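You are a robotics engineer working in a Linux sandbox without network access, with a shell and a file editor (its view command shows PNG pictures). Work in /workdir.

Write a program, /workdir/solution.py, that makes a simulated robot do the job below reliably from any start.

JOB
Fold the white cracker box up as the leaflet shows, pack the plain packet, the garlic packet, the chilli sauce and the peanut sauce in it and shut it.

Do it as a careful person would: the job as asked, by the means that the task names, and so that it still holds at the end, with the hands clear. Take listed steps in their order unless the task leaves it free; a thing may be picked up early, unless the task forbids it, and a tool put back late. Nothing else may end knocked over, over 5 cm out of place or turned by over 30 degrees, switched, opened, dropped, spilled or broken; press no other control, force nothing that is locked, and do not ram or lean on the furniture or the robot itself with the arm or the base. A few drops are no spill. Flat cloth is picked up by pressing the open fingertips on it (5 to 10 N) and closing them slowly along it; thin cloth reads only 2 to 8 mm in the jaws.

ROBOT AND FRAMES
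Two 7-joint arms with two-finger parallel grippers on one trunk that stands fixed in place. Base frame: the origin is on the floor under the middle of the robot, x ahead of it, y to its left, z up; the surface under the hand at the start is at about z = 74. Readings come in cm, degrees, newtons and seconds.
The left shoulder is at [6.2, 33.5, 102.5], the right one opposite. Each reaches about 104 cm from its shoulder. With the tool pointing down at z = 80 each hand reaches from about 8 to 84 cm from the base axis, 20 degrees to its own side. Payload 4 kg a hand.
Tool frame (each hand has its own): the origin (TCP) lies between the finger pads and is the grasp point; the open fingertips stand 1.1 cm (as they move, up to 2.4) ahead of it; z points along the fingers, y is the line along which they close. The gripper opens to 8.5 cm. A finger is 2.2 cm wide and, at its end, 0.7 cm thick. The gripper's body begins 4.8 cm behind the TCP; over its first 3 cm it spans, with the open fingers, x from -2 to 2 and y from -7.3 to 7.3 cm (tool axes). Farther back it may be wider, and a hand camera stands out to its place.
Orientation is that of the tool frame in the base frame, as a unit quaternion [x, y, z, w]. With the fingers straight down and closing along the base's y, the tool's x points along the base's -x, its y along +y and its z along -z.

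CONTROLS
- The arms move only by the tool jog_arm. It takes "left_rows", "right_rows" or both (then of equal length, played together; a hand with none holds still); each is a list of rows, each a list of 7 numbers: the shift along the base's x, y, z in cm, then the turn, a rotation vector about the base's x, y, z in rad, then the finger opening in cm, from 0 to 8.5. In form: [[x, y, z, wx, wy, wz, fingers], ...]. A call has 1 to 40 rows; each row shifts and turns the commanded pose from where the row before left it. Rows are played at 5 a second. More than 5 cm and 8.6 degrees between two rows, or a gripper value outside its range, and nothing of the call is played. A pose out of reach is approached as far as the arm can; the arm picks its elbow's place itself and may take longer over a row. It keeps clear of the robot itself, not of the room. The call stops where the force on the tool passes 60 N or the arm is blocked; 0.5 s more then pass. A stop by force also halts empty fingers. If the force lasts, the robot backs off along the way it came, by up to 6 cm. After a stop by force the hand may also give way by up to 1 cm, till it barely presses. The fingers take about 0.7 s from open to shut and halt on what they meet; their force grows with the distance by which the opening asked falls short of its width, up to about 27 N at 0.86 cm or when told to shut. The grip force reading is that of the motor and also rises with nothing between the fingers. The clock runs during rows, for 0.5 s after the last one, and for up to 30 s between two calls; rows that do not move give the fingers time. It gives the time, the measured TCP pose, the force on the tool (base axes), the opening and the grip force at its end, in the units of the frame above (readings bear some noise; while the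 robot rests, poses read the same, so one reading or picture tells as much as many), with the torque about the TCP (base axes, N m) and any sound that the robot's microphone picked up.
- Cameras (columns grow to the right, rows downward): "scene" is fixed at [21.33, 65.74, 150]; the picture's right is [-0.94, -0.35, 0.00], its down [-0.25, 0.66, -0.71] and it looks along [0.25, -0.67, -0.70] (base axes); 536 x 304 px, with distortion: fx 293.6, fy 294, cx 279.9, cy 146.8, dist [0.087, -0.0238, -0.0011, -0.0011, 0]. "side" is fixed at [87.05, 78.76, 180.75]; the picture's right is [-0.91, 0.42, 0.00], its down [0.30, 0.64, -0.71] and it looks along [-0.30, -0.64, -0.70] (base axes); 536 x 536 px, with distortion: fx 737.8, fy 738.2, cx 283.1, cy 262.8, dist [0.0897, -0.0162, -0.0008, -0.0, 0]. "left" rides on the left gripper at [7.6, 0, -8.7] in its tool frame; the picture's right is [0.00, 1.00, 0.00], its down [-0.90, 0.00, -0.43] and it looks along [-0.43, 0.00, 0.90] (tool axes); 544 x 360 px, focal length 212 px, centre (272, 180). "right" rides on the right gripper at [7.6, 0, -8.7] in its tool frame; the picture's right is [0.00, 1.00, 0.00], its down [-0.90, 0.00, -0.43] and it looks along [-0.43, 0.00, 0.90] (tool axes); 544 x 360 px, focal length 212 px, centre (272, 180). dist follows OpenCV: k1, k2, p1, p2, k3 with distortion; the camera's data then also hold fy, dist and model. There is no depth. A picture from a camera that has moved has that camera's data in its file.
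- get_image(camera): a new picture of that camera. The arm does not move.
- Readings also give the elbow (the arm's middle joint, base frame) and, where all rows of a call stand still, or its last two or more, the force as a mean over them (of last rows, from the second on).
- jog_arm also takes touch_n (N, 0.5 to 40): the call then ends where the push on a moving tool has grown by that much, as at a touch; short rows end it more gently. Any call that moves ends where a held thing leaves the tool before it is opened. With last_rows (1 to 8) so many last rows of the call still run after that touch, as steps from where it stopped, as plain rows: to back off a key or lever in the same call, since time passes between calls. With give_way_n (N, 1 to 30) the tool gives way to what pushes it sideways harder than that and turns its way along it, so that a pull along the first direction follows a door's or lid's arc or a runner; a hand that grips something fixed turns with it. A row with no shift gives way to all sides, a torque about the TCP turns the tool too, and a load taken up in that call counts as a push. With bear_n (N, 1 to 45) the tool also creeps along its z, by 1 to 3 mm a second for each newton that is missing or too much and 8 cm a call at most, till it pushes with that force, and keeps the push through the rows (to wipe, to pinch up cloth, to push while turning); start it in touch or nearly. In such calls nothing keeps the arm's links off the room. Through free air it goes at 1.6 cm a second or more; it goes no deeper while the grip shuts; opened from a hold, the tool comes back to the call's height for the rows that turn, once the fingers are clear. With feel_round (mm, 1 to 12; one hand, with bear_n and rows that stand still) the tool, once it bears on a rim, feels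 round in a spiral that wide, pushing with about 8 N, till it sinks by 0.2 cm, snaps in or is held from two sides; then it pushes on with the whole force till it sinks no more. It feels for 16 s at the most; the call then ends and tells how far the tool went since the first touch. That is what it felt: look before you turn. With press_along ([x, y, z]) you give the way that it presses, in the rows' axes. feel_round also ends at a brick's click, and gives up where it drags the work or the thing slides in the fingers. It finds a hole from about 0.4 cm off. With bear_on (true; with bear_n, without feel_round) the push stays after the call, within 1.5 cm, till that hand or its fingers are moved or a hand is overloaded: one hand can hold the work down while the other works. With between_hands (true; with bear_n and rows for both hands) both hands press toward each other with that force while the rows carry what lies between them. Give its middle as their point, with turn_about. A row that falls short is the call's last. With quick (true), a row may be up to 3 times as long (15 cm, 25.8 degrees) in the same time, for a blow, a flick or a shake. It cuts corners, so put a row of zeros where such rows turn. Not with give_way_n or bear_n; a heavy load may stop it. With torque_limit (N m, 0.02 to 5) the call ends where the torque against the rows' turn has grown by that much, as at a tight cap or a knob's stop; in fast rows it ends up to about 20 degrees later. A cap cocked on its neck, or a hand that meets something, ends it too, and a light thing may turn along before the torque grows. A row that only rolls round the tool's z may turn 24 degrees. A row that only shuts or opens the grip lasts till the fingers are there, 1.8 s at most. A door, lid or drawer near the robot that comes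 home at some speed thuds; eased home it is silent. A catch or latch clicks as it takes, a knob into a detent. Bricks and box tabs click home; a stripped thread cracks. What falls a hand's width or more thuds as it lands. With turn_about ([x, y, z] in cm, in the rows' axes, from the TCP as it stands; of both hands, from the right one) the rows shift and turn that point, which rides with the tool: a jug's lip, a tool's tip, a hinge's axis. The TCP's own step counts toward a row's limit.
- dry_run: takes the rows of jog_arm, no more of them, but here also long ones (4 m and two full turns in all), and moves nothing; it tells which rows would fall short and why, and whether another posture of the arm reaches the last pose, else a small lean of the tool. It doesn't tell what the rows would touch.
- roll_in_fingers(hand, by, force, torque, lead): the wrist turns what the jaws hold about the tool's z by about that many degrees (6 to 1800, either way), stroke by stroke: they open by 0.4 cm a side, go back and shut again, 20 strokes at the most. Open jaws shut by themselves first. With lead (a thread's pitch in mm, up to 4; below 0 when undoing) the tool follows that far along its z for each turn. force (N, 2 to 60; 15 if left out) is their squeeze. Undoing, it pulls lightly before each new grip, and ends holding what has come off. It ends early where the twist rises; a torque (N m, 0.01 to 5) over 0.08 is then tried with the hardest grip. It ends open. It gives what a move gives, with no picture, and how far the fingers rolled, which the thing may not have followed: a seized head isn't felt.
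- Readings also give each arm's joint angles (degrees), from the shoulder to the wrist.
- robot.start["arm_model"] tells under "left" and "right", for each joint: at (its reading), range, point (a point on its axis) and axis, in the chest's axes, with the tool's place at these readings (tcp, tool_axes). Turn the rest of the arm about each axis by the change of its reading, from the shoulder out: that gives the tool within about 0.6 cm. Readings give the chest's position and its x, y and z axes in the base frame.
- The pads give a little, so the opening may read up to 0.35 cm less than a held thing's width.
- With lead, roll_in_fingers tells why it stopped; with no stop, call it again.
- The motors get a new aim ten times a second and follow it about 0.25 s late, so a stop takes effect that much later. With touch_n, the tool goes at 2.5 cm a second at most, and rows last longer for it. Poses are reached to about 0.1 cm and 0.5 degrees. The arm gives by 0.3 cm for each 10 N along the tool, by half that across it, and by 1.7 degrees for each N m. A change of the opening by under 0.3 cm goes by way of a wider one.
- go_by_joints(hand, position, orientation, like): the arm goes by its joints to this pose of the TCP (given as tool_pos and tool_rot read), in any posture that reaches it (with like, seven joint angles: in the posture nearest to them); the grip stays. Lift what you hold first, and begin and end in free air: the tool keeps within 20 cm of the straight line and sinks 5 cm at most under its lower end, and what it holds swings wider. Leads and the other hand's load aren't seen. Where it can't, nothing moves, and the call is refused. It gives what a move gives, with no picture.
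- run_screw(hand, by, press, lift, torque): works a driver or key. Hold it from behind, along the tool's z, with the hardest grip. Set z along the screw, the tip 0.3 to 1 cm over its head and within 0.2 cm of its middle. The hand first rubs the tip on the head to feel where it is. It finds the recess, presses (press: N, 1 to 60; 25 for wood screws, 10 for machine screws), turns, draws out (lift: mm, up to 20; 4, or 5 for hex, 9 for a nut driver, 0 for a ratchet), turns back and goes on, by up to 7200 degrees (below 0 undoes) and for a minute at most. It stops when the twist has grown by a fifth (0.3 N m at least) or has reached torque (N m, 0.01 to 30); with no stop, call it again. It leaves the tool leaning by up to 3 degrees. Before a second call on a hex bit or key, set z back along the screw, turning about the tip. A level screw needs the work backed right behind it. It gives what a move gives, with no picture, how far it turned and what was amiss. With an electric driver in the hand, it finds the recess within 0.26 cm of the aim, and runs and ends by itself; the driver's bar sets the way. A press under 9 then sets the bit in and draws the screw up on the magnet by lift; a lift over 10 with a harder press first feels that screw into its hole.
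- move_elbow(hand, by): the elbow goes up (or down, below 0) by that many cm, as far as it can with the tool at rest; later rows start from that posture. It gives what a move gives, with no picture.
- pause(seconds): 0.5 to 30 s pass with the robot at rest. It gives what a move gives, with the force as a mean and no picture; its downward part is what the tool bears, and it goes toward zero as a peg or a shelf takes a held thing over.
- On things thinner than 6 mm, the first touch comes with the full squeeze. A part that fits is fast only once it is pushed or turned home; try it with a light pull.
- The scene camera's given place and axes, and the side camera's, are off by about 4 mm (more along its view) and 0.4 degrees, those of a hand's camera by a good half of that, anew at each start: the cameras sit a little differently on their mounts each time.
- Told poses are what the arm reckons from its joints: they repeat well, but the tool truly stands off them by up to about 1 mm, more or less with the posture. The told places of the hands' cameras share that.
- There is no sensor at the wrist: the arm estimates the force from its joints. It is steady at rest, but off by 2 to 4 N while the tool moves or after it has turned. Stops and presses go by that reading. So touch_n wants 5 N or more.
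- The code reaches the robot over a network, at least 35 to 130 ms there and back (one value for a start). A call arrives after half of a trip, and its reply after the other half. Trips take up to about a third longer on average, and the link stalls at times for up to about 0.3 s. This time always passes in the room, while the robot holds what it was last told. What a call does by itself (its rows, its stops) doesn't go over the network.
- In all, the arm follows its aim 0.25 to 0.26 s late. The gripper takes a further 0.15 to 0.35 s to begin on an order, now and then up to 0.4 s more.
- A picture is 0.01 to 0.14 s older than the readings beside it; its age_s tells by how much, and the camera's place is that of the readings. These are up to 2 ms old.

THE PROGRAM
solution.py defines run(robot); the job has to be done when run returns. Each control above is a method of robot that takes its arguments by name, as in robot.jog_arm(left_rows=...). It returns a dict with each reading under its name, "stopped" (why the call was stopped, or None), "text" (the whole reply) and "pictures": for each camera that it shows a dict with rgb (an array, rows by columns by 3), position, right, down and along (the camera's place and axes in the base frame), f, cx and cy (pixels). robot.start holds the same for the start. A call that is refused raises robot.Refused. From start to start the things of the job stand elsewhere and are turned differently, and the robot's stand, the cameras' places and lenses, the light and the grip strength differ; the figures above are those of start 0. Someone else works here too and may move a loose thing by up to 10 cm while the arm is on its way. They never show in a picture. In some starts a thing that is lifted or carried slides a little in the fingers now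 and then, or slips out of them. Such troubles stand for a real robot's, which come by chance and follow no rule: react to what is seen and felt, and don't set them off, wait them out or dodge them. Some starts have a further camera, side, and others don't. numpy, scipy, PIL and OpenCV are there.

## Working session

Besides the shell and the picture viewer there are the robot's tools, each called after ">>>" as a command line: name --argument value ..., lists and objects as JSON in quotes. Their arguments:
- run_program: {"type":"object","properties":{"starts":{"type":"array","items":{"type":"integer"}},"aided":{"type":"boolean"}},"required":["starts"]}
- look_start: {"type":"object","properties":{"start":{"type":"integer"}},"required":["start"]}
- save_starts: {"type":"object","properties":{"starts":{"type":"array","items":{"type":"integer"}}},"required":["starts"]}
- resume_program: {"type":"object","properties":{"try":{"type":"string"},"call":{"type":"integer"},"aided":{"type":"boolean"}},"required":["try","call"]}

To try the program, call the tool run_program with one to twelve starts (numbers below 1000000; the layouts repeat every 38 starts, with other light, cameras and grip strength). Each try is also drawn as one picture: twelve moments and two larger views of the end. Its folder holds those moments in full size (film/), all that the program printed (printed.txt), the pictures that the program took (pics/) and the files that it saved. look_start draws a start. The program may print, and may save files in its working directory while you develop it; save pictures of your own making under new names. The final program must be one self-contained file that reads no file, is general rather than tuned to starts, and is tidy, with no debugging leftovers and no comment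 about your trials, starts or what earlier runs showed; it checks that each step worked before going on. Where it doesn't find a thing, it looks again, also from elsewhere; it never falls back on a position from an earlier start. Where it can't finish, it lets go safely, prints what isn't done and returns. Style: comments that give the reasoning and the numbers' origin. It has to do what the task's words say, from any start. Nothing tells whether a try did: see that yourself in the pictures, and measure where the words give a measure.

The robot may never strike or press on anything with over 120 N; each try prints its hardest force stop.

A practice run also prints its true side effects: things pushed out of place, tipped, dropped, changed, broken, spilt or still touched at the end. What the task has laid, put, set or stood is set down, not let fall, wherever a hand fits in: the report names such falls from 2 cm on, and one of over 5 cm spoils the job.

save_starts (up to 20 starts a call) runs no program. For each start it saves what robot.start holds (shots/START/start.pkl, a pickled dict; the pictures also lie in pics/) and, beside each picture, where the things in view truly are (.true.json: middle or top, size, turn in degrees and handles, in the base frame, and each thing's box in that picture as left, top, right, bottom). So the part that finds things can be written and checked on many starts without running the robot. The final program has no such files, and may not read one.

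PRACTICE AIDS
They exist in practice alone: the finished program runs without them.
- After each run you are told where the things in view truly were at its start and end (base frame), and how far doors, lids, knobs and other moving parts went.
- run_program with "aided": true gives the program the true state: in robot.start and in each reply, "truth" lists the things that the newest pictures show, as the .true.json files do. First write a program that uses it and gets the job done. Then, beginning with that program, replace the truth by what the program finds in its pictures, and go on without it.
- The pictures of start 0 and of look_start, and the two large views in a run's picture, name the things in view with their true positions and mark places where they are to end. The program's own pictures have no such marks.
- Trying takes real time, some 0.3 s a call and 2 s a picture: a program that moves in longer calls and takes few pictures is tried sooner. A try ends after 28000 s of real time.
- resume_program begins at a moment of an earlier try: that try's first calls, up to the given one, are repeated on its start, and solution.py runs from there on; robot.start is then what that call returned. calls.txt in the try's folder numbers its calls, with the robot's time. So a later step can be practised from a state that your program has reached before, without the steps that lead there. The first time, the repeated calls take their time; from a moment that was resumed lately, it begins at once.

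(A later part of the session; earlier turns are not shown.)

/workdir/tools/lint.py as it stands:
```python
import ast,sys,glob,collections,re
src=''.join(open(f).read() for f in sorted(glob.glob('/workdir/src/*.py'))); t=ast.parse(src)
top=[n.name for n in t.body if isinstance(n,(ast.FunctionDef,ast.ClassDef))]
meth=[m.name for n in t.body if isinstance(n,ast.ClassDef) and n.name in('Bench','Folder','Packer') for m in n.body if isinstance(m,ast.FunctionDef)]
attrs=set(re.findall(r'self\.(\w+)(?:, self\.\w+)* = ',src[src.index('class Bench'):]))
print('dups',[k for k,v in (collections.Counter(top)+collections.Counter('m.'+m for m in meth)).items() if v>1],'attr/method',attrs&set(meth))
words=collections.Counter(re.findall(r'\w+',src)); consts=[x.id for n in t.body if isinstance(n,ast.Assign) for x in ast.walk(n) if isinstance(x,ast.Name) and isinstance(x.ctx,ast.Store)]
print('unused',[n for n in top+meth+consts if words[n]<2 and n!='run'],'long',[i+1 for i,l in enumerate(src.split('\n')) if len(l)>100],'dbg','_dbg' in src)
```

```bash
cd /workdir; cut -c1-150 runs/110_start3184/log.txt | head -60
```

```text
301 plan_grip garlic packet -47.0,-30.0,0.0,0.0,7.0 way 0 LS=90 RS=90 LBE=88 RBE=88 FW=89 WT=93 IW=86 LW=99 FL=84
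304 notice ga err(0.1,0.2,0) true in box(2.7,-35.4,1.7,-52) BW=24 RW=101
306 notice ga err(-0.0,0.2,0) true in box(2.7,-35.4,1.7,-52) 
309 grasp g=4.80 30N 
frame shifted
310 carry g=4.80 ga? 
  TEXT 311 stopped in row 6 (right hand): the force on the tool changed by as much as was asked; the commanded pose now l 4,-2,3 0,-0,0
313 look r e(-0.1,-0.7,-0.0) 37/60  
317 set_down e(0.0,-0.5,0.0) 
321 look r e(0.0,0.1,-0.0) 95/127  
321 == 18 pack t=726 e(0.0,0.1,-0.0) 
321 plan_grip chilli sauce 0.0,0.0,0.0,0.0,7.0 way 0 
323 notice ch err(0.1,0.2) true in box(13.2,-24.9,1.7) 
325 notice ch err(0.1,0.2) true in box(13.2,-24.9,1.7) 
328 grasp g=4.68 34N 
329 carry g=4.68 ch? 
332 set_down e(0.0,0.1,-0.0) 
335 look r e(-0.0,0.1,-0.1) 81/128  
335 == 19 pack t=752 e(-0.0,0.1,-0.1) 
335 plan_grip peanut sauce 0.0,0.0,0.0,0.0,7.0 way 0 
337 notice pe err(0.1,0.2) true in box(-2.5,-23.5,1.7) 
339 notice pe err(0.1,0.2) true in box(-2.5,-23.5,1.7) 
342 grasp g=4.68 34N 
frame shifted
343 carry g=4.68 pe? 
  TEXT 344 stopped in row 6 (right hand): the force on the tool changed by as much as was asked; the commanded pose now l 3,-3,2 0,-1,1
346 look r e(0.0,0.0,0.0) 25/52  
350 set_down e(0.0,0.0,0.0) 
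353 look r e(-0.0,0.1,-0.1) 85/130  
353 == 20 pack t=787 e(-0.0,0.1,-0.1) 
353 == 21 check_goods t=787 e(-0.0,0.1,-0.1) 
358 look r e(0.0,0.2,-0.2) 63/89  
362 pin r(0.0,-7.9,5.1) F(-2,2,23) 
377 look r e(-0.2,0.1,0.4) 99/121 LID~92 BW=87 LID=93 FL=87
377 == 22 shut t=848 e(-0.2,0.1,0.4) 
The box is folded, packed and shut.
```

```bash
cd /workdir && python3 tools/lint.py; ./build && cp solution.py final_b.py && md5sum solution.py final_a.py && wc -l solution.py && python3 -c "import ast;ast.parse(open('solution.py').read())" && grep -n "truth\|open(\|pickle\|imwrite\|debug" solution.py | head -20
```

```text
dups [] attr/method set()
unused [] long [] dbg False
9df49932317bd3aca95402618cd70e84  solution.py
c8a6cbe9ba9c4d27df1328a3938d5ec8  final_a.py
2128 solution.py
```

>>> run_program --starts '[3212,3253,3293,3332,3372,3411,3451,3490,3530,3569,3573,3260]'

```text
start 3212: the program ran to its end; ended at 747 s after 361 calls; force stops 0; side effects: none; picture: runs/111_start3212/film.png
truly, at the start (base frame, cm): white cracker box middle [45.9, -4.9, 74.1], turned -5.0 degrees; plain packet middle [57.2, -34.5, 75.7], turned 174.0 degrees; white cracker box inside top [45.9, -4.7, 74.3], turned -5.0 degrees; garlic packet middle [42.2, -42.6, 75.7], turned -59.0 degrees; chilli sauce middle [65.0, -48.4, 75.7], turned -62.0 degrees; peanut sauce middle [44.4, -29.9, 75.7], turned 167.0 degrees; white cracker box left side middle [33.9, -3.8, 74.1], turned to 0.0 degrees (shut 90.0, open 0.0); white cracker box left back ear middle [34.8, 6.6, 74.1], turned to 0.0 degrees (shut 90.0, open 0.0); white cracker box back wall middle [46.8, 5.7, 74.1], turned to -0.0 degrees (shut 90.0, open 0.0); white cracker box left front ear middle [33.0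, -14.6, 74.1], turned to -0.0 degrees (shut 90.0, open 0.0); white cracker box left lid wing middle [36.7, 16.9, 74.1], turned to 0.0 degrees (shut 90.0, open 0.0); white cracker box front wall middle [45.1, -15.4, 74.1], turned to -0.0 degrees (shut 90.0, open 0.0); white cracker box lid middle [47.6, 15.7, 74.1], turned to 0.0 degrees (shut 90.0, open 0.0); white cracker box wall top middle [44.8, -18.1, 74.1], turned to -0.0 degrees (shut 90.0, open 0.0); white cracker box right side middle [58.0, -5.9, 74.1], turned to 0.0 degrees (shut 90.0, open 0.0); white cracker box right back ear middle [58.8, 4.6, 74.1], turned to 0.0 degrees (shut 90.0, open 0.0)
truly, at the end (base frame, cm): white cracker box middle [48.5, -9.9, 74.1], turned 0.0 degrees; plain packet middle [45.7, -5.6, 76.0], turned 180.0 degrees; white cracker box inside top [48.5, -9.7, 74.3], turned 0.0 degrees; garlic packet middle [45.9, -12.5, 76.0], turned 0.0 degrees; chilli sauce middle [53.9, -6.0, 76.0], turned -153.0 degrees; peanut sauce middle [53.5, -12.6, 76.0], turned 167.0 degrees; white cracker box left lid wing middle [39.5, -9.4, 77.1], turned to 97.0 degrees (shut 90.0, open 0.0); white cracker box left side middle [38.8, -9.8, 76.6], turned to 90.2 degrees (shut 90.0, open 0.0); white cracker box left front ear middle [41.7, -17.7, 76.5], turned to 89.6 degrees (shut 90.0, open 0.0); white cracker box wall top middle [48.4, -17.7, 78.9], turned to 92.1 degrees (shut 90.0, open 0.0); white cracker box lid middle [48.5, -9.1, 79.0], turned to 92.5 degrees (shut 90.0, open 0.0); white cracker box lid flap middle [48.4, -16.9, 77.0], turned to 87.1 degrees (shut 90.0, open 0.0); white cracker box left back ear middle [41.6, -2.0, 76.5], turned to 89.4 degrees (shut 90.0, open 0.0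); white cracker box inner wall middle [48.4, -17.3, 76.6], turned to 87.0 degrees (shut 90.0, open 0.0); white cracker box front wall middle [48.4, -18.0, 76.6], turned to 89.4 degrees (shut 90.0, open 0.0); white cracker box back wall middle [48.5, -1.6, 76.6], turned to 87.4 degrees (shut 90.0, open 0.0)
truly, parts that move: white cracker box left side turns from 90 (shut) to 0 (open) degrees: 0 at the start, 0 to 161.1 on the way, 90.2 at the end; white cracker box left back ear turns from 90 (shut) to 0 (open) degrees: 0 at the start, -78.9 to 150.6 on the way, 89.4 at the end; white cracker box back wall turns from 90 (shut) to 0 (open) degrees: -0 at the start, -0.3 to 90.5 on the way, 87.4 at the end; white cracker box left front ear turns from 90 (shut) to 0 (open) degrees: -0 at the start, -78.8 to 141.6 on the way, 89.6 at the end; white cracker box left lid wing turns from 90 (shut) to 0 (open) degrees: 0 at the start, 0 to 172 on the way, 97 at the end; white cracker box front wall turns from 90 (shut) to 0 (open) degrees: -0 at the start, -0 to 91.1 on the way, 89.4 at the end; white cracker box lid turns from 90 (shut) to 0 (open) degrees: 0 at the start, -1.8 to 92.5 on the way, 92.5 at the end; white cracker box wall top turns from 90 (shut) to 0 (open) degrees: -0 at the start, -0 to 97.9 on the way, 92.1 at the end
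The box is folded, packed and shut.

start 3253: the program ran to its end; ended at 803 s after 379 calls; force stops 0; side effects: none; picture: runs/111_start3253/film.png
truly, at the start (base frame, cm): white cracker box middle [43.7, 5.4, 74.1], turned -5.0 degrees; plain packet middle [28.8, -19.1, 75.7], turned 5.0 degrees; white cracker box inside top [43.7, 5.6, 74.3], turned -5.0 degrees; garlic packet middle [41.4, -31.0, 75.7], turned 9.0 degrees; chilli sauce middle [50.0, -20.5, 75.7], turned 101.0 degrees; peanut sauce middle [56.9, -33.4, 75.7], turned -54.0 degrees; white cracker box left side middle [31.6, 6.4, 74.1], turned to 0.0 degrees (shut 90.0, open 0.0); white cracker box front wall middle [42.8, -5.1, 74.1], turned to -0.0 degrees (shut 90.0, open 0.0); white cracker box left front ear middle [30.8, -4.3, 74.1], turned to -0.0 degrees (shut 90.0, open 0.0); white cracker box wall top middle [42.6, -7.9, 74.1], turned to -0.0 degrees (shut 90.0, open 0.0); white cracker box inner wall middle [42.3, -10.5, 74.1], turned to 0.0 degrees (shut 90.0, open 0.0); white cracker box back wall middle [44.5, 16.0, 74.1], turned to -0.0 degrees (shut 90.0, open 0.0); white cracker box left back ear middle [32.5, 16.9, 74.1], turned to 0.0 degrees (shut 90.0, open 0.0); leaflet middle [76.5, -15.2, 87.3], turned -90.0 degrees; white cracker box right side middle [55.7, 4.4, 74.1], turned to 0.0 degrees (shut 90.0, open 0.0); white cracker box right front ear middle [54.8, -6.3, 74.1], turned to -0.0 degrees (shut 90.0, open 0.0)
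truly, at the end (base frame, cm): white cracker box middle [48.2, -5.8, 74.1], turned -5.0 degrees; plain packet middle [46.1, -1.5, 76.0], turned -5.0 degrees; white cracker box inside top [48.3, -5.7, 74.3], turned -5.0 degrees; garlic packet middle [45.7, -8.4, 76.0], turned -4.0 degrees; chilli sauce middle [53.7, -2.4, 76.0], turned 94.0 degrees; peanut sauce middle [53.1, -9.1, 76.0], turned -59.0 degrees; white cracker box left lid wing middle [39.3, -4.7, 77.0], turned to 97.3 degrees (shut 90.0, open 0.0); white cracker box left side middle [38.6, -5.0, 76.6], turned to 90.2 degrees (shut 90.0, open 0.0); white cracker box left front ear middle [40.9, -13.1, 76.5], turned to 89.6 degrees (shut 90.0, open 0.0); white cracker box wall top middle [47.6, -13.6, 78.9], turned to 92.2 degrees (shut 90.0, open 0.0); white cracker box lid middle [48.3, -5.1, 78.8], turned to 93.3 degrees (shut 90.0, open 0.0); white cracker box lid flap middle [47.7, -12.8, 76.8], turned to 86.4 degrees (shut 90.0, open 0.0); white cracker box left back ear middle [42.0, 2.6, 76.5], turned to 89.4 degrees (shut 90.0, open 0.0); white cracker box inner wall middle [47.6, -13.3, 76.6], turned to 87.0 degrees (shut 90.0, open 0.0); white cracker box front wall middle [47.6, -14.0, 76.6], turned to 89.4 degrees (shut 90.0, open 0.0); white cracker box back wall middle [48.9, 2.4, 76.6], turned to 87.5 degrees (shut 90.0, open 0.0)
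truly, parts that move: white cracker box left side turns from 90 (shut) to 0 (open) degrees: 0 at the start, 0 to 161.4 on the way, 90.2 at the end; white cracker box front wall turns from 90 (shut) to 0 (open) degrees: -0 at the start, -0 to 91.4 on the way, 89.4 at the end; white cracker box left front ear turns from 90 (shut) to 0 (open) degrees: -0 at the start, -78.9 to 138 on the way, 89.6 at the end; white cracker box wall top turns from 90 (shut) to 0 (open) degrees: -0 at the start, -0 to 98.2 on the way, 92.2 at the end; white cracker box inner wall turns from 90 (shut) to 0 (open) degrees: 0 at the start, 0 to 108.8 on the way, 87 at the end; white cracker box back wall turns from 90 (shut) to 0 (open) degrees: -0 at the start, -0.2 to 90.5 on the way, 87.5 at the end; white cracker box left back ear turns from 90 (shut) to 0 (open) degrees: 0 at the start, -78.9 to 151.9 on the way, 89.4 at the end; white cracker box right side turns from 90 (shut) to 0 (open) degrees: 0 at the start, 0 to 161.2 on the way, 90.3 at the end
Could not fold the near front ear in: the ear has caught on something.
The box is folded, packed and shut.

start 3293: the program ran to its end; ended at 794 s after 369 calls; force stops 0; side effects: none; picture: runs/111_start3293/film.png
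truly, at the start (base frame, cm): white cracker box middle [53.5, -5.5, 74.1], turned -17.0 degrees; plain packet middle [45.7, -37.9, 75.7], turned -74.0 degrees; white cracker box inside top [53.6, -5.3, 74.3], turned -17.0 degrees; garlic packet middle [55.7, -40.1, 75.7], turned -67.0 degrees; chilli sauce middle [67.8, -31.7, 75.7], turned -176.0 degrees; peanut sauce middle [83.4, -29.1, 75.7], turned -167.0 degrees; white cracker box left side middle [42.0, -2.0, 74.1], turned to 0.0 degrees (shut 90.0, open 0.0); white cracker box left front ear middle [38.9, -12.3, 74.1], turned to -0.0 degrees (shut 90.0, open 0.0); white cracker box left back ear middle [45.0, 8.1, 74.1], turned to 0.0 degrees (shut 90.0, open 0.0); white cracker box front wall middle [50.5, -15.6, 74.1], turned to -0.0 degrees (shut 90.0, open 0.0); white cracker box back wall middle [56.6, 4.7, 74.1], turned to -0.0 degrees (shut 90.0, open 0.0); white cracker box wall top middle [49.7, -18.2, 74.1], turned to -0.0 degrees (shut 90.0, open 0.0); white cracker box inner wall middle [49.0, -20.8, 74.1], turned to 0.0 degrees (shut 90.0, open 0.0); white cracker box left lid wing middle [49.0, 17.8, 74.1], turned to 0.0 degrees (shut 90.0, open 0.0); white cracker box right front ear middle [62.0, -19.2, 74.1], turned to -0.0 degrees (shut 90.0, open 0.0); white cracker box lid middle [59.4, 14.3, 74.1], turned to 0.0 degrees (shut 90.0, open 0.0)
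truly, at the end (base frame, cm): white cracker box middle [50.4, -8.9, 74.1], turned -1.0 degrees; plain packet middle [47.8, -4.7, 76.0], turned -1.0 degrees; white cracker box inside top [50.4, -8.7, 74.3], turned -1.0 degrees; garlic packet middle [47.7, -11.6, 76.0], turned -1.0 degrees; chilli sauce middle [55.5, -5.0, 76.0], turned -177.0 degrees; peanut sauce middle [55.8, -11.6, 76.0], turned -137.0 degrees; white cracker box left lid wing middle [41.5, -8.4, 77.1], turned to 99.1 degrees (shut 90.0, open 0.0); white cracker box left side middle [40.7, -8.8, 76.6], turned to 90.2 degrees (shut 90.0, open 0.0); white cracker box left front ear middle [43.6, -16.7, 76.5], turned to 89.6 degrees (shut 90.0, open 0.0); white cracker box wall top middle [50.3, -16.7, 78.9], turned to 92.4 degrees (shut 90.0, open 0.0); white cracker box lid middle [50.4, -8.2, 79.0], turned to 92.4 degrees (shut 90.0, open 0.0); white cracker box lid flap middle [50.3, -15.9, 77.0], turned to 87.1 degrees (shut 90.0, open 0.0); white cracker box left back ear middle [43.5, -1.0, 76.5], turned to 89.4 degrees (shut 90.0, open 0.0); white cracker box inner wall middle [50.3, -16.3, 76.6], turned to 86.8 degrees (shut 90.0, open 0.0); white cracker box front wall middle [50.3, -17.1, 76.6], turned to 89.4 degrees (shut 90.0, open 0.0); white cracker box back wall middle [50.4, -0.6, 76.6], turned to 87.4 degrees (shut 90.0, open 0.0)
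truly, parts that move: white cracker box left side turns from 90 (shut) to 0 (open) degrees: 0 at the start, 0 to 161.3 on the way, 90.2 at the end; white cracker box left front ear turns from 90 (shut) to 0 (open) degrees: -0 at the start, -78.9 to 142.2 on the way, 89.6 at the end; white cracker box left back ear turns from 90 (shut) to 0 (open) degrees: 0 at the start, -78.9 to 153.2 on the way, 89.4 at the end; white cracker box front wall turns from 90 (shut) to 0 (open) degrees: -0 at the start, -0 to 91.1 on the way, 89.4 at the end; white cracker box back wall turns from 90 (shut) to 0 (open) degrees: -0 at the start, -0.2 to 90.5 on the way, 87.4 at the end; white cracker box wall top turns from 90 (shut) to 0 (open) degrees: -0 at the start, -0 to 98.1 on the way, 92.4 at the end; white cracker box inner wall turns from 90 (shut) to 0 (open) degrees: 0 at the start, 0 to 109.5 on the way, 86.8 at the end; white cracker box left lid wing turns from 90 (shut) to 0 (open) degrees: 0 at the start, -0.1 to 172 on the way, 99.1 at the end
The box is folded, packed and shut.

start 3332: the program ran to its end; ended at 811 s after 389 calls; force stops 0; side effects: none; picture: runs/111_start3332/film.png
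truly, at the start (base frame, cm): white cracker box middle [50.4, -8.0, 74.1], turned -10.0 degrees; plain packet middle [41.6, -43.0, 75.7], turned -68.0 degrees; white cracker box inside top [50.4, -7.8, 74.3], turned -10.0 degrees; garlic packet middle [52.7, -37.5, 75.7], turned -66.0 degrees; chilli sauce middle [42.8, -32.7, 75.7], turned -94.0 degrees; peanut sauce middle [68.7, -44.4, 75.7], turned 56.0 degrees; white cracker box left side middle [38.5, -5.9, 74.1], turned to 0.0 degrees (shut 90.0, open 0.0); white cracker box left back ear middle [40.4, 4.5, 74.1], turned to 0.0 degrees (shut 90.0, open 0.0); white cracker box left front ear middle [36.6, -16.4, 74.1], turned to -0.0 degrees (shut 90.0, open 0.0); white cracker box back wall middle [52.3, 2.4, 74.1], turned to -0.0 degrees (shut 90.0, open 0.0); white cracker box front wall middle [48.5, -18.4, 74.1], turned to -0.0 degrees (shut 90.0, open 0.0); white cracker box left lid wing middle [43.2, 14.6, 74.1], turned to 0.0 degrees (shut 90.0, open 0.0); white cracker box wall top middle [48.0, -21.1, 74.1], turned to -0.0 degrees (shut 90.0, open 0.0); white cracker box inner wall middle [47.5, -23.8, 74.1], turned to 0.0 degrees (shut 90.0, open 0.0); white cracker box lid middle [54.1, 12.3, 74.1], turned to 0.0 degrees (shut 90.0, open 0.0); white cracker box right side middle [62.3, -10.2, 74.1], turned to 0.0 degrees (shut 90.0, open 0.0)
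truly, at the end (base frame, cm): white cracker box middle [46.5, -9.3, 74.1], turned 0.0 degrees; plain packet middle [43.8, -5.2, 76.0], turned 0.0 degrees; white cracker box inside top [46.5, -9.1, 74.3], turned 0.0 degrees; garlic packet middle [44.0, -11.9, 76.0], turned 0.0 degrees; chilli sauce middle [51.6, -5.4, 76.0], turned -94.0 degrees; peanut sauce middle [51.5, -11.9, 76.0], turned -19.0 degrees; white cracker box left lid wing middle [37.6, -8.9, 77.2], turned to 99.0 degrees (shut 90.0, open 0.0); white cracker box left side middle [36.8, -9.3, 76.6], turned to 89.6 degrees (shut 90.0, open 0.0); white cracker box left front ear middle [39.7, -17.1, 76.6], turned to 89.6 degrees (shut 90.0, open 0.0); white cracker box wall top middle [46.5, -17.1, 78.9], turned to 92.4 degrees (shut 90.0, open 0.0); white cracker box lid middle [46.5, -8.6, 79.0], turned to 92.2 degrees (shut 90.0, open 0.0); white cracker box lid flap middle [46.5, -16.3, 77.1], turned to 87.4 degrees (shut 90.0, open 0.0); white cracker box left back ear middle [39.5, -1.4, 76.6], turned to 89.4 degrees (shut 90.0, open 0.0); white cracker box inner wall middle [46.5, -16.7, 76.6], turned to 86.8 degrees (shut 90.0, open 0.0); white cracker box front wall middle [46.5, -17.5, 76.6], turned to 89.4 degrees (shut 90.0, open 0.0); white cracker box back wall middle [46.5, -1.0, 76.6], turned to 87.4 degrees (shut 90.0, open 0.0)
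truly, parts that move: white cracker box left side turns from 90 (shut) to 0 (open) degrees: 0 at the start, 0 to 161.3 on the way, 89.6 at the end; white cracker box left back ear turns from 90 (shut) to 0 (open) degrees: 0 at the start, -78.9 to 149.8 on the way, 89.4 at the end; white cracker box left front ear turns from 90 (shut) to 0 (open) degrees: -0 at the start, -78.9 to 141.4 on the way, 89.6 at the end; white cracker box back wall turns from 90 (shut) to 0 (open) degrees: -0 at the start, -0.2 to 90.5 on the way, 87.4 at the end; white cracker box front wall turns from 90 (shut) to 0 (open) degrees: -0 at the start, -0.2 to 91 on the way, 89.4 at the end; white cracker box left lid wing turns from 90 (shut) to 0 (open) degrees: 0 at the start, 0 to 172 on the way, 99 at the end; white cracker box wall top turns from 90 (shut) to 0 (open) degrees: -0 at the start, -0.1 to 98.2 on the way, 92.4 at the end; white cracker box inner wall turns from 90 (shut) to 0 (open) degrees: 0 at the start, 0 to 108.2 on the way, 86.8 at the end
The box is folded, packed and shut.

start 3372: the program ran to its end; ended at 811 s after 374 calls; force stops 0; side effects: none; picture: runs/111_start3372/film.png
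truly, at the start (base frame, cm): white cracker box middle [47.3, -9.0, 74.1], turned -25.0 degrees; plain packet middle [39.1, -40.4, 75.7], turned -121.0 degrees; white cracker box inside top [47.4, -8.9, 74.3], turned -25.0 degrees; garlic packet middle [71.3, -36.4, 75.7], turned -177.0 degrees; chilli sauce middle [51.9, -37.4, 75.7], turned 162.0 degrees; peanut sauce middle [63.1, -44.2, 75.7], turned 154.0 degrees; white cracker box left side middle [36.3, -4.0, 74.1], turned to 0.0 degrees (shut 90.0, open 0.0); white cracker box inner wall middle [40.7, -23.6, 74.1], turned to 0.0 degrees (shut 90.0, open 0.0); white cracker box left back ear middle [40.7, 5.5, 74.1], turned to 0.0 degrees (shut 90.0, open 0.0); white cracker box left front ear middle [31.9, -13.8, 74.1], turned to -0.0 degrees (shut 90.0, open 0.0); white cracker box wall top middle [41.8, -21.1, 74.1], turned to -0.0 degrees (shut 90.0, open 0.0); white cracker box back wall middle [51.7, 0.6, 74.1], turned to -0.0 degrees (shut 90.0, open 0.0); white cracker box front wall middle [42.9, -18.7, 74.1], turned to -0.0 degrees (shut 90.0, open 0.0); white cracker box left lid wing middle [46.0, 14.6, 74.1], turned to 0.0 degrees (shut 90.0, open 0.0); white cracker box right front ear middle [53.8, -23.8, 74.1], turned to -0.0 degrees (shut 90.0, open 0.0); white cracker box lid middle [55.9, 9.7, 74.1], turned to 0.0 degrees (shut 90.0, open 0.0)
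truly, at the end (base frame, cm): white cracker box middle [49.5, -3.8, 74.1], turned -1.0 degrees; plain packet middle [46.6, 0.4, 76.0], turned 179.0 degrees; white cracker box inside top [49.5, -3.6, 74.3], turned -1.0 degrees; garlic packet middle [46.7, -6.4, 76.0], turned 179.0 degrees; chilli sauce middle [54.5, 0.1, 76.0], turned 116.0 degrees; peanut sauce middle [54.2, -6.5, 76.0], turned 62.0 degrees; white cracker box left lid wing middle [40.5, -3.2, 77.2], turned to 98.3 degrees (shut 90.0, open 0.0); white cracker box left side middle [39.8, -3.6, 76.6], turned to 90.5 degrees (shut 90.0, open 0.0); white cracker box left front ear middle [42.6, -11.5, 76.5], turned to 89.6 degrees (shut 90.0, open 0.0); white cracker box wall top middle [49.3, -11.6, 78.9], turned to 92.4 degrees (shut 90.0, open 0.0); white cracker box lid middle [49.5, -3.1, 79.0], turned to 92.2 degrees (shut 90.0, open 0.0); white cracker box lid flap middle [49.3, -10.8, 77.1], turned to 87.4 degrees (shut 90.0, open 0.0); white cracker box left back ear middle [42.7, 4.2, 76.5], turned to 89.4 degrees (shut 90.0, open 0.0); white cracker box inner wall middle [49.3, -11.3, 76.6], turned to 86.8 degrees (shut 90.0, open 0.0); white cracker box front wall middle [49.3, -12.0, 76.6], turned to 89.4 degrees (shut 90.0, open 0.0); white cracker box back wall middle [49.6, 4.5, 76.6], turned to 87.4 degrees (shut 90.0, open 0.0)
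truly, parts that move: white cracker box left side turns from 90 (shut) to 0 (open) degrees: 0 at the start, 0 to 161.1 on the way, 90.5 at the end; white cracker box inner wall turns from 90 (shut) to 0 (open) degrees: 0 at the start, 0 to 109.5 on the way, 86.8 at the end; white cracker box left back ear turns from 90 (shut) to 0 (open) degrees: 0 at the start, -78.8 to 153.5 on the way, 89.4 at the end; white cracker box left front ear turns from 90 (shut) to 0 (open) degrees: -0 at the start, -78.9 to 145.1 on the way, 89.6 at the end; white cracker box wall top turns from 90 (shut) to 0 (open) degrees: -0 at the start, -0 to 98.4 on the way, 92.4 at the end; white cracker box back wall turns from 90 (shut) to 0 (open) degrees: -0 at the start, -0.2 to 90.5 on the way, 87.4 at the end; white cracker box front wall turns from 90 (shut) to 0 (open) degrees: -0 at the start, -0 to 91.2 on the way, 89.4 at the end; white cracker box left lid wing turns from 90 (shut) to 0 (open) degrees: 0 at the start, 0 to 172 on the way, 98.3 at the end
The box is folded, packed and shut.

start 3411: the program ran to its end; ended at 802 s after 367 calls; force stops 0; side effects: none; picture: runs/111_start3411/film.png
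truly, at the start (base frame, cm): white cracker box middle [58.9, -0.3, 74.1], turned 6.0 degrees; plain packet middle [53.1, -29.9, 75.7], turned -146.0 degrees; white cracker box inside top [58.8, -0.1, 74.3], turned 6.0 degrees; garlic packet middle [40.2, -35.3, 75.7], turned 6.0 degrees; chilli sauce middle [63.2, -29.4, 75.7], turned 12.0 degrees; peanut sauce middle [67.1, -41.7, 75.7], turned -23.0 degrees; white cracker box left back ear middle [45.8, 8.9, 74.1], turned to 0.0 degrees (shut 90.0, open 0.0); white cracker box left side middle [46.9, -1.6, 74.1], turned to 0.0 degrees (shut 90.0, open 0.0); white cracker box left lid wing middle [45.6, 19.4, 74.1], turned to 0.0 degrees (shut 90.0, open 0.0); white cracker box back wall middle [57.7, 10.2, 74.1], turned to -0.0 degrees (shut 90.0, open 0.0); white cracker box lid middle [56.7, 20.2, 74.1], turned to 0.0 degrees (shut 90.0, open 0.0); white cracker box left front ear middle [48.0, -12.2, 74.1], turned to -0.0 degrees (shut 90.0, open 0.0); white cracker box front wall middle [60.0, -10.8, 74.1], turned to -0.0 degrees (shut 90.0, open 0.0); white cracker box right back ear middle [69.7, 11.5, 74.1], turned to 0.0 degrees (shut 90.0, open 0.0); slotted post middle [38.5, 39.2, 82.0], turned -90.0 degrees; white cracker box lid flap middle [55.6, 29.8, 74.1], turned to 0.0 degrees (shut 90.0, open 0.0)
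truly, at the end (base frame, cm): white cracker box middle [50.0, -5.1, 74.1], turned 1.0 degrees; plain packet middle [47.1, -0.8, 76.0], turned -179.0 degrees; white cracker box inside top [50.0, -4.9, 74.3], turned 1.0 degrees; garlic packet middle [47.4, -7.6, 76.0], turned 0.0 degrees; chilli sauce middle [55.2, -0.8, 76.0], turned 12.0 degrees; peanut sauce middle [54.8, -7.6, 76.0], turned -98.0 degrees; white cracker box left lid wing middle [41.1, -4.8, 77.1], turned to 98.7 degrees (shut 90.0, open 0.0); white cracker box left side middle [40.3, -5.2, 76.6], turned to 90.2 degrees (shut 90.0, open 0.0); white cracker box left front ear middle [43.4, -13.0, 76.5], turned to 89.6 degrees (shut 90.0, open 0.0); white cracker box wall top middle [50.1, -12.9, 78.9], turned to 94.8 degrees (shut 90.0, open 0.0); white cracker box lid middle [50.0, -4.4, 78.9], turned to 92.6 degrees (shut 90.0, open 0.0); white cracker box lid flap middle [50.1, -12.1, 77.0], turned to 87.0 degrees (shut 90.0, open 0.0); white cracker box left back ear middle [42.9, 2.7, 76.5], turned to 89.4 degrees (shut 90.0, open 0.0); white cracker box inner wall middle [50.1, -12.6, 76.5], turned to 84.3 degrees (shut 90.0, open 0.0); white cracker box front wall middle [50.1, -13.3, 76.6], turned to 89.4 degrees (shut 90.0, open 0.0); white cracker box back wall middle [49.9, 3.2, 76.6], turned to 87.4 degrees (shut 90.0, open 0.0)
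truly, parts that move: white cracker box left back ear turns from 90 (shut) to 0 (open) degrees: 0 at the start, -78.9 to 152.3 on the way, 89.4 at the end; white cracker box left side turns from 90 (shut) to 0 (open) degrees: 0 at the start, 0 to 161.2 on the way, 90.2 at the end; white cracker box left lid wing turns from 90 (shut) to 0 (open) degrees: 0 at the start, 0 to 172 on the way, 98.7 at the end; white cracker box back wall turns from 90 (shut) to 0 (open) degrees: -0 at the start, -0.2 to 90.5 on the way, 87.4 at the end; white cracker box lid turns from 90 (shut) to 0 (open) degrees: 0 at the start, -4.3 to 92.6 on the way, 92.6 at the end; white cracker box left front ear turns from 90 (shut) to 0 (open) degrees: -0 at the start, -78.9 to 147 on the way, 89.6 at the end; white cracker box front wall turns from 90 (shut) to 0 (open) degrees: -0 at the start, -0 to 90.7 on the way, 89.4 at the end; white cracker box right back ear turns from 90 (shut) to 0 (open) degrees: 0 at the start, -78.9 to 149 on the way, 85.3 at the end
The box is folded, packed and shut.

start 3451: the program ran to its end; ended at 813 s after 380 calls; force stops 0; side effects: none; picture: runs/111_start3451/film.png
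truly, at the start (base frame, cm): white cracker box middle [44.4, -3.7, 74.1], turned 8.0 degrees; plain packet middle [41.7, -40.8, 75.7], turned -51.0 degrees; white cracker box inside top [44.4, -3.5, 74.3], turned 8.0 degrees; garlic packet middle [43.2, -27.9, 75.7], turned -163.0 degrees; chilli sauce middle [53.1, -37.1, 75.7], turned 158.0 degrees; peanut sauce middle [63.8, -26.2, 75.7], turned -53.0 degrees; white cracker box left side middle [32.5, -5.4, 74.1], turned to 0.0 degrees (shut 90.0, open 0.0); white cracker box left back ear middle [31.1, 5.1, 74.1], turned to 0.0 degrees (shut 90.0, open 0.0); white cracker box back wall middle [43.0, 6.8, 74.1], turned to -0.0 degrees (shut 90.0, open 0.0); white cracker box left front ear middle [34.0, -16.0, 74.1], turned to -0.0 degrees (shut 90.0, open 0.0); white cracker box front wall middle [45.9, -14.1, 74.1], turned to -0.0 degrees (shut 90.0, open 0.0); white cracker box wall top middle [46.3, -16.9, 74.1], turned to -0.0 degrees (shut 90.0, open 0.0); white cracker box left lid wing middle [30.6, 15.5, 74.1], turned to 0.0 degrees (shut 90.0, open 0.0); white cracker box lid middle [41.6, 16.8, 74.1], turned to 0.0 degrees (shut 90.0, open 0.0); white cracker box right side middle [56.4, -2.0, 74.1], turned to 0.0 degrees (shut 90.0, open 0.0); white cracker box inner wall middle [46.7, -19.5, 74.1], turned to -0.0 degrees (shut 90.0, open 0.0)
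truly, at the end (base frame, cm): white cracker box middle [49.2, -4.8, 74.1], turned 1.0 degrees; plain packet middle [46.7, -0.6, 76.0], turned 0.0 degrees; white cracker box inside top [49.2, -4.6, 74.3], turned 1.0 degrees; garlic packet middle [46.6, -7.4, 76.0], turned -179.0 degrees; chilli sauce middle [54.6, -0.9, 76.0], turned -132.0 degrees; peanut sauce middle [54.4, -7.5, 76.0], turned -51.0 degrees; white cracker box left lid wing middle [40.3, -4.5, 77.1], turned to 98.8 degrees (shut 90.0, open 0.0); white cracker box left side middle [39.6, -4.9, 76.6], turned to 90.3 degrees (shut 90.0, open 0.0); white cracker box left front ear middle [42.6, -12.7, 76.5], turned to 89.6 degrees (shut 90.0, open 0.0); white cracker box wall top middle [49.3, -12.6, 78.9], turned to 94.3 degrees (shut 90.0, open 0.0); white cracker box lid middle [49.2, -4.1, 78.9], turned to 92.9 degrees (shut 90.0, open 0.0); white cracker box lid flap middle [49.3, -11.8, 76.9], turned to 86.7 degrees (shut 90.0, open 0.0); white cracker box left back ear middle [42.2, 2.9, 76.5], turned to 89.4 degrees (shut 90.0, open 0.0); white cracker box inner wall middle [49.3, -12.3, 76.5], turned to 84.8 degrees (shut 90.0, open 0.0); white cracker box front wall middle [49.3, -13.0, 76.6], turned to 89.4 degrees (shut 90.0, open 0.0); white cracker box back wall middle [49.1, 3.5, 76.6], turned to 87.4 degrees (shut 90.0, open 0.0)
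truly, parts that move: white cracker box left side turns from 90 (shut) to 0 (open) degrees: 0 at the start, 0 to 161.3 on the way, 90.3 at the end; white cracker box left back ear turns from 90 (shut) to 0 (open) degrees: 0 at the start, -78.9 to 150.9 on the way, 89.4 at the end; white cracker box back wall turns from 90 (shut) to 0 (open) degrees: -0 at the start, -0.2 to 90.5 on the way, 87.4 at the end; white cracker box left front ear turns from 90 (shut) to 0 (open) degrees: -0 at the start, -78.9 to 143.5 on the way, 89.6 at the end; white cracker box front wall turns from 90 (shut) to 0 (open) degrees: -0 at the start, -0 to 90.9 on the way, 89.4 at the end; white cracker box wall top turns from 90 (shut) to 0 (open) degrees: -0 at the start, -0 to 98.3 on the way, 94.3 at the end; white cracker box left lid wing turns from 90 (shut) to 0 (open) degrees: 0 at the start, 0 to 172 on the way, 98.8 at the end; white cracker box lid turns from 90 (shut) to 0 (open) degrees: 0 at the start, -3.4 to 92.9 on the way, 92.9 at the end
Could not pack the chilli sauce: the chilli sauce is not between the fingers.
The box is folded, packed and shut.

start 3490: the program ran to its end; ended at 785 s after 368 calls; force stops 0; side effects: none; picture: runs/111_start3490/film.png
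truly, at the start (base frame, cm): white cracker box middle [52.8, -9.6, 74.1], turned -17.0 degrees; plain packet middle [38.8, -36.3, 75.7], turned -11.0 degrees; white cracker box inside top [52.8, -9.5, 74.3], turned -17.0 degrees; garlic packet middle [49.6, -39.2, 75.7], turned -83.0 degrees; chilli sauce middle [67.3, -33.2, 75.7], turned -55.0 degrees; peanut sauce middle [61.1, -42.1, 75.7], turned -126.0 degrees; white cracker box left side middle [41.2, -6.1, 74.1], turned to 0.0 degrees (shut 90.0, open 0.0); white cracker box left back ear middle [44.4, 4.0, 74.1], turned to 0.0 degrees (shut 90.0, open 0.0); white cracker box left front ear middle [38.1, -16.3, 74.1], turned to 0.0 degrees (shut 90.0, open 0.0); white cracker box left lid wing middle [48.4, 13.6, 74.1], turned to 0.0 degrees (shut 90.0, open 0.0); white cracker box back wall middle [55.9, 0.5, 74.1], turned to 0.0 degrees (shut 90.0, open 0.0); white cracker box inner wall middle [48.0, -24.9, 74.2], turned to 0.0 degrees (shut 90.0, open 0.0); white cracker box front wall middle [49.6, -19.7, 74.1], turned to -0.0 degrees (shut 90.0, open 0.0); white cracker box wall top middle [48.8, -22.3, 74.2], turned to -0.0 degrees (shut 90.0, open 0.0); white cracker box lid middle [58.9, 10.1, 74.1], turned to -0.0 degrees (shut 90.0, open 0.0); white cracker box right side middle [64.3, -13.2, 74.1], turned to 0.0 degrees (shut 90.0, open 0.0)
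truly, at the end (base frame, cm): white cracker box middle [49.4, -4.5, 74.1], turned 0.0 degrees; plain packet middle [46.7, -0.3, 76.0], turned 1.0 degrees; white cracker box inside top [49.4, -4.3, 74.3], turned 0.0 degrees; garlic packet middle [46.5, -7.4, 76.0], turned 1.0 degrees; chilli sauce middle [54.4, -0.7, 76.0], turned -54.0 degrees; peanut sauce middle [54.4, -7.3, 76.0], turned 159.0 degrees; white cracker box left lid wing middle [40.4, -4.1, 77.1], turned to 96.9 degrees (shut 90.0, open 0.0); white cracker box left side middle [39.8, -4.5, 76.6], turned to 90.1 degrees (shut 90.0, open 0.0); white cracker box left front ear middle [42.7, -12.4, 76.5], turned to 89.6 degrees (shut 90.0, open 0.0); white cracker box wall top middle [49.4, -12.3, 78.9], turned to 92.2 degrees (shut 90.0, open 0.0); white cracker box lid middle [49.4, -3.8, 79.0], turned to 92.4 degrees (shut 90.0, open 0.0); white cracker box lid flap middle [49.4, -11.5, 77.0], turned to 87.2 degrees (shut 90.0, open 0.0); white cracker box left back ear middle [42.4, 3.3, 76.5], turned to 89.5 degrees (shut 90.0, open 0.0); white cracker box inner wall middle [49.4, -12.0, 76.6], turned to 87.0 degrees (shut 90.0, open 0.0); white cracker box front wall middle [49.4, -12.7, 76.6], turned to 89.4 degrees (shut 90.0, open 0.0); white cracker box back wall middle [49.4, 3.8, 76.6], turned to 87.4 degrees (shut 90.0, open 0.0)
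truly, parts that move: white cracker box left side turns from 90 (shut) to 0 (open) degrees: 0 at the start, 0 to 161.3 on the way, 90.1 at the end; white cracker box left back ear turns from 90 (shut) to 0 (open) degrees: 0 at the start, -78.9 to 154 on the way, 89.5 at the end; white cracker box left front ear turns from 90 (shut) to 0 (open) degrees: 0 at the start, -78.9 to 144.9 on the way, 89.6 at the end; white cracker box left lid wing turns from 90 (shut) to 0 (open) degrees: 0 at the start, 0 to 172 on the way, 96.9 at the end; white cracker box back wall turns from 90 (shut) to 0 (open) degrees: 0 at the start, -0.2 to 90.5 on the way, 87.4 at the end; white cracker box inner wall turns from 90 (shut) to 0 (open) degrees: 0 at the start, 0 to 108.3 on the way, 87 at the end; white cracker box front wall turns from 90 (shut) to 0 (open) degrees: -0 at the start, -0 to 90.8 on the way, 89.4 at the end; white cracker box wall top turns from 90 (shut) to 0 (open) degrees: -0 at the start, -0 to 97.9 on the way, 92.2 at the end
The box is folded, packed and shut.

start 3530: the program ran to its end; ended at 839 s after 370 calls; force stops 0; side effects: none; picture: runs/111_start3530/film.png
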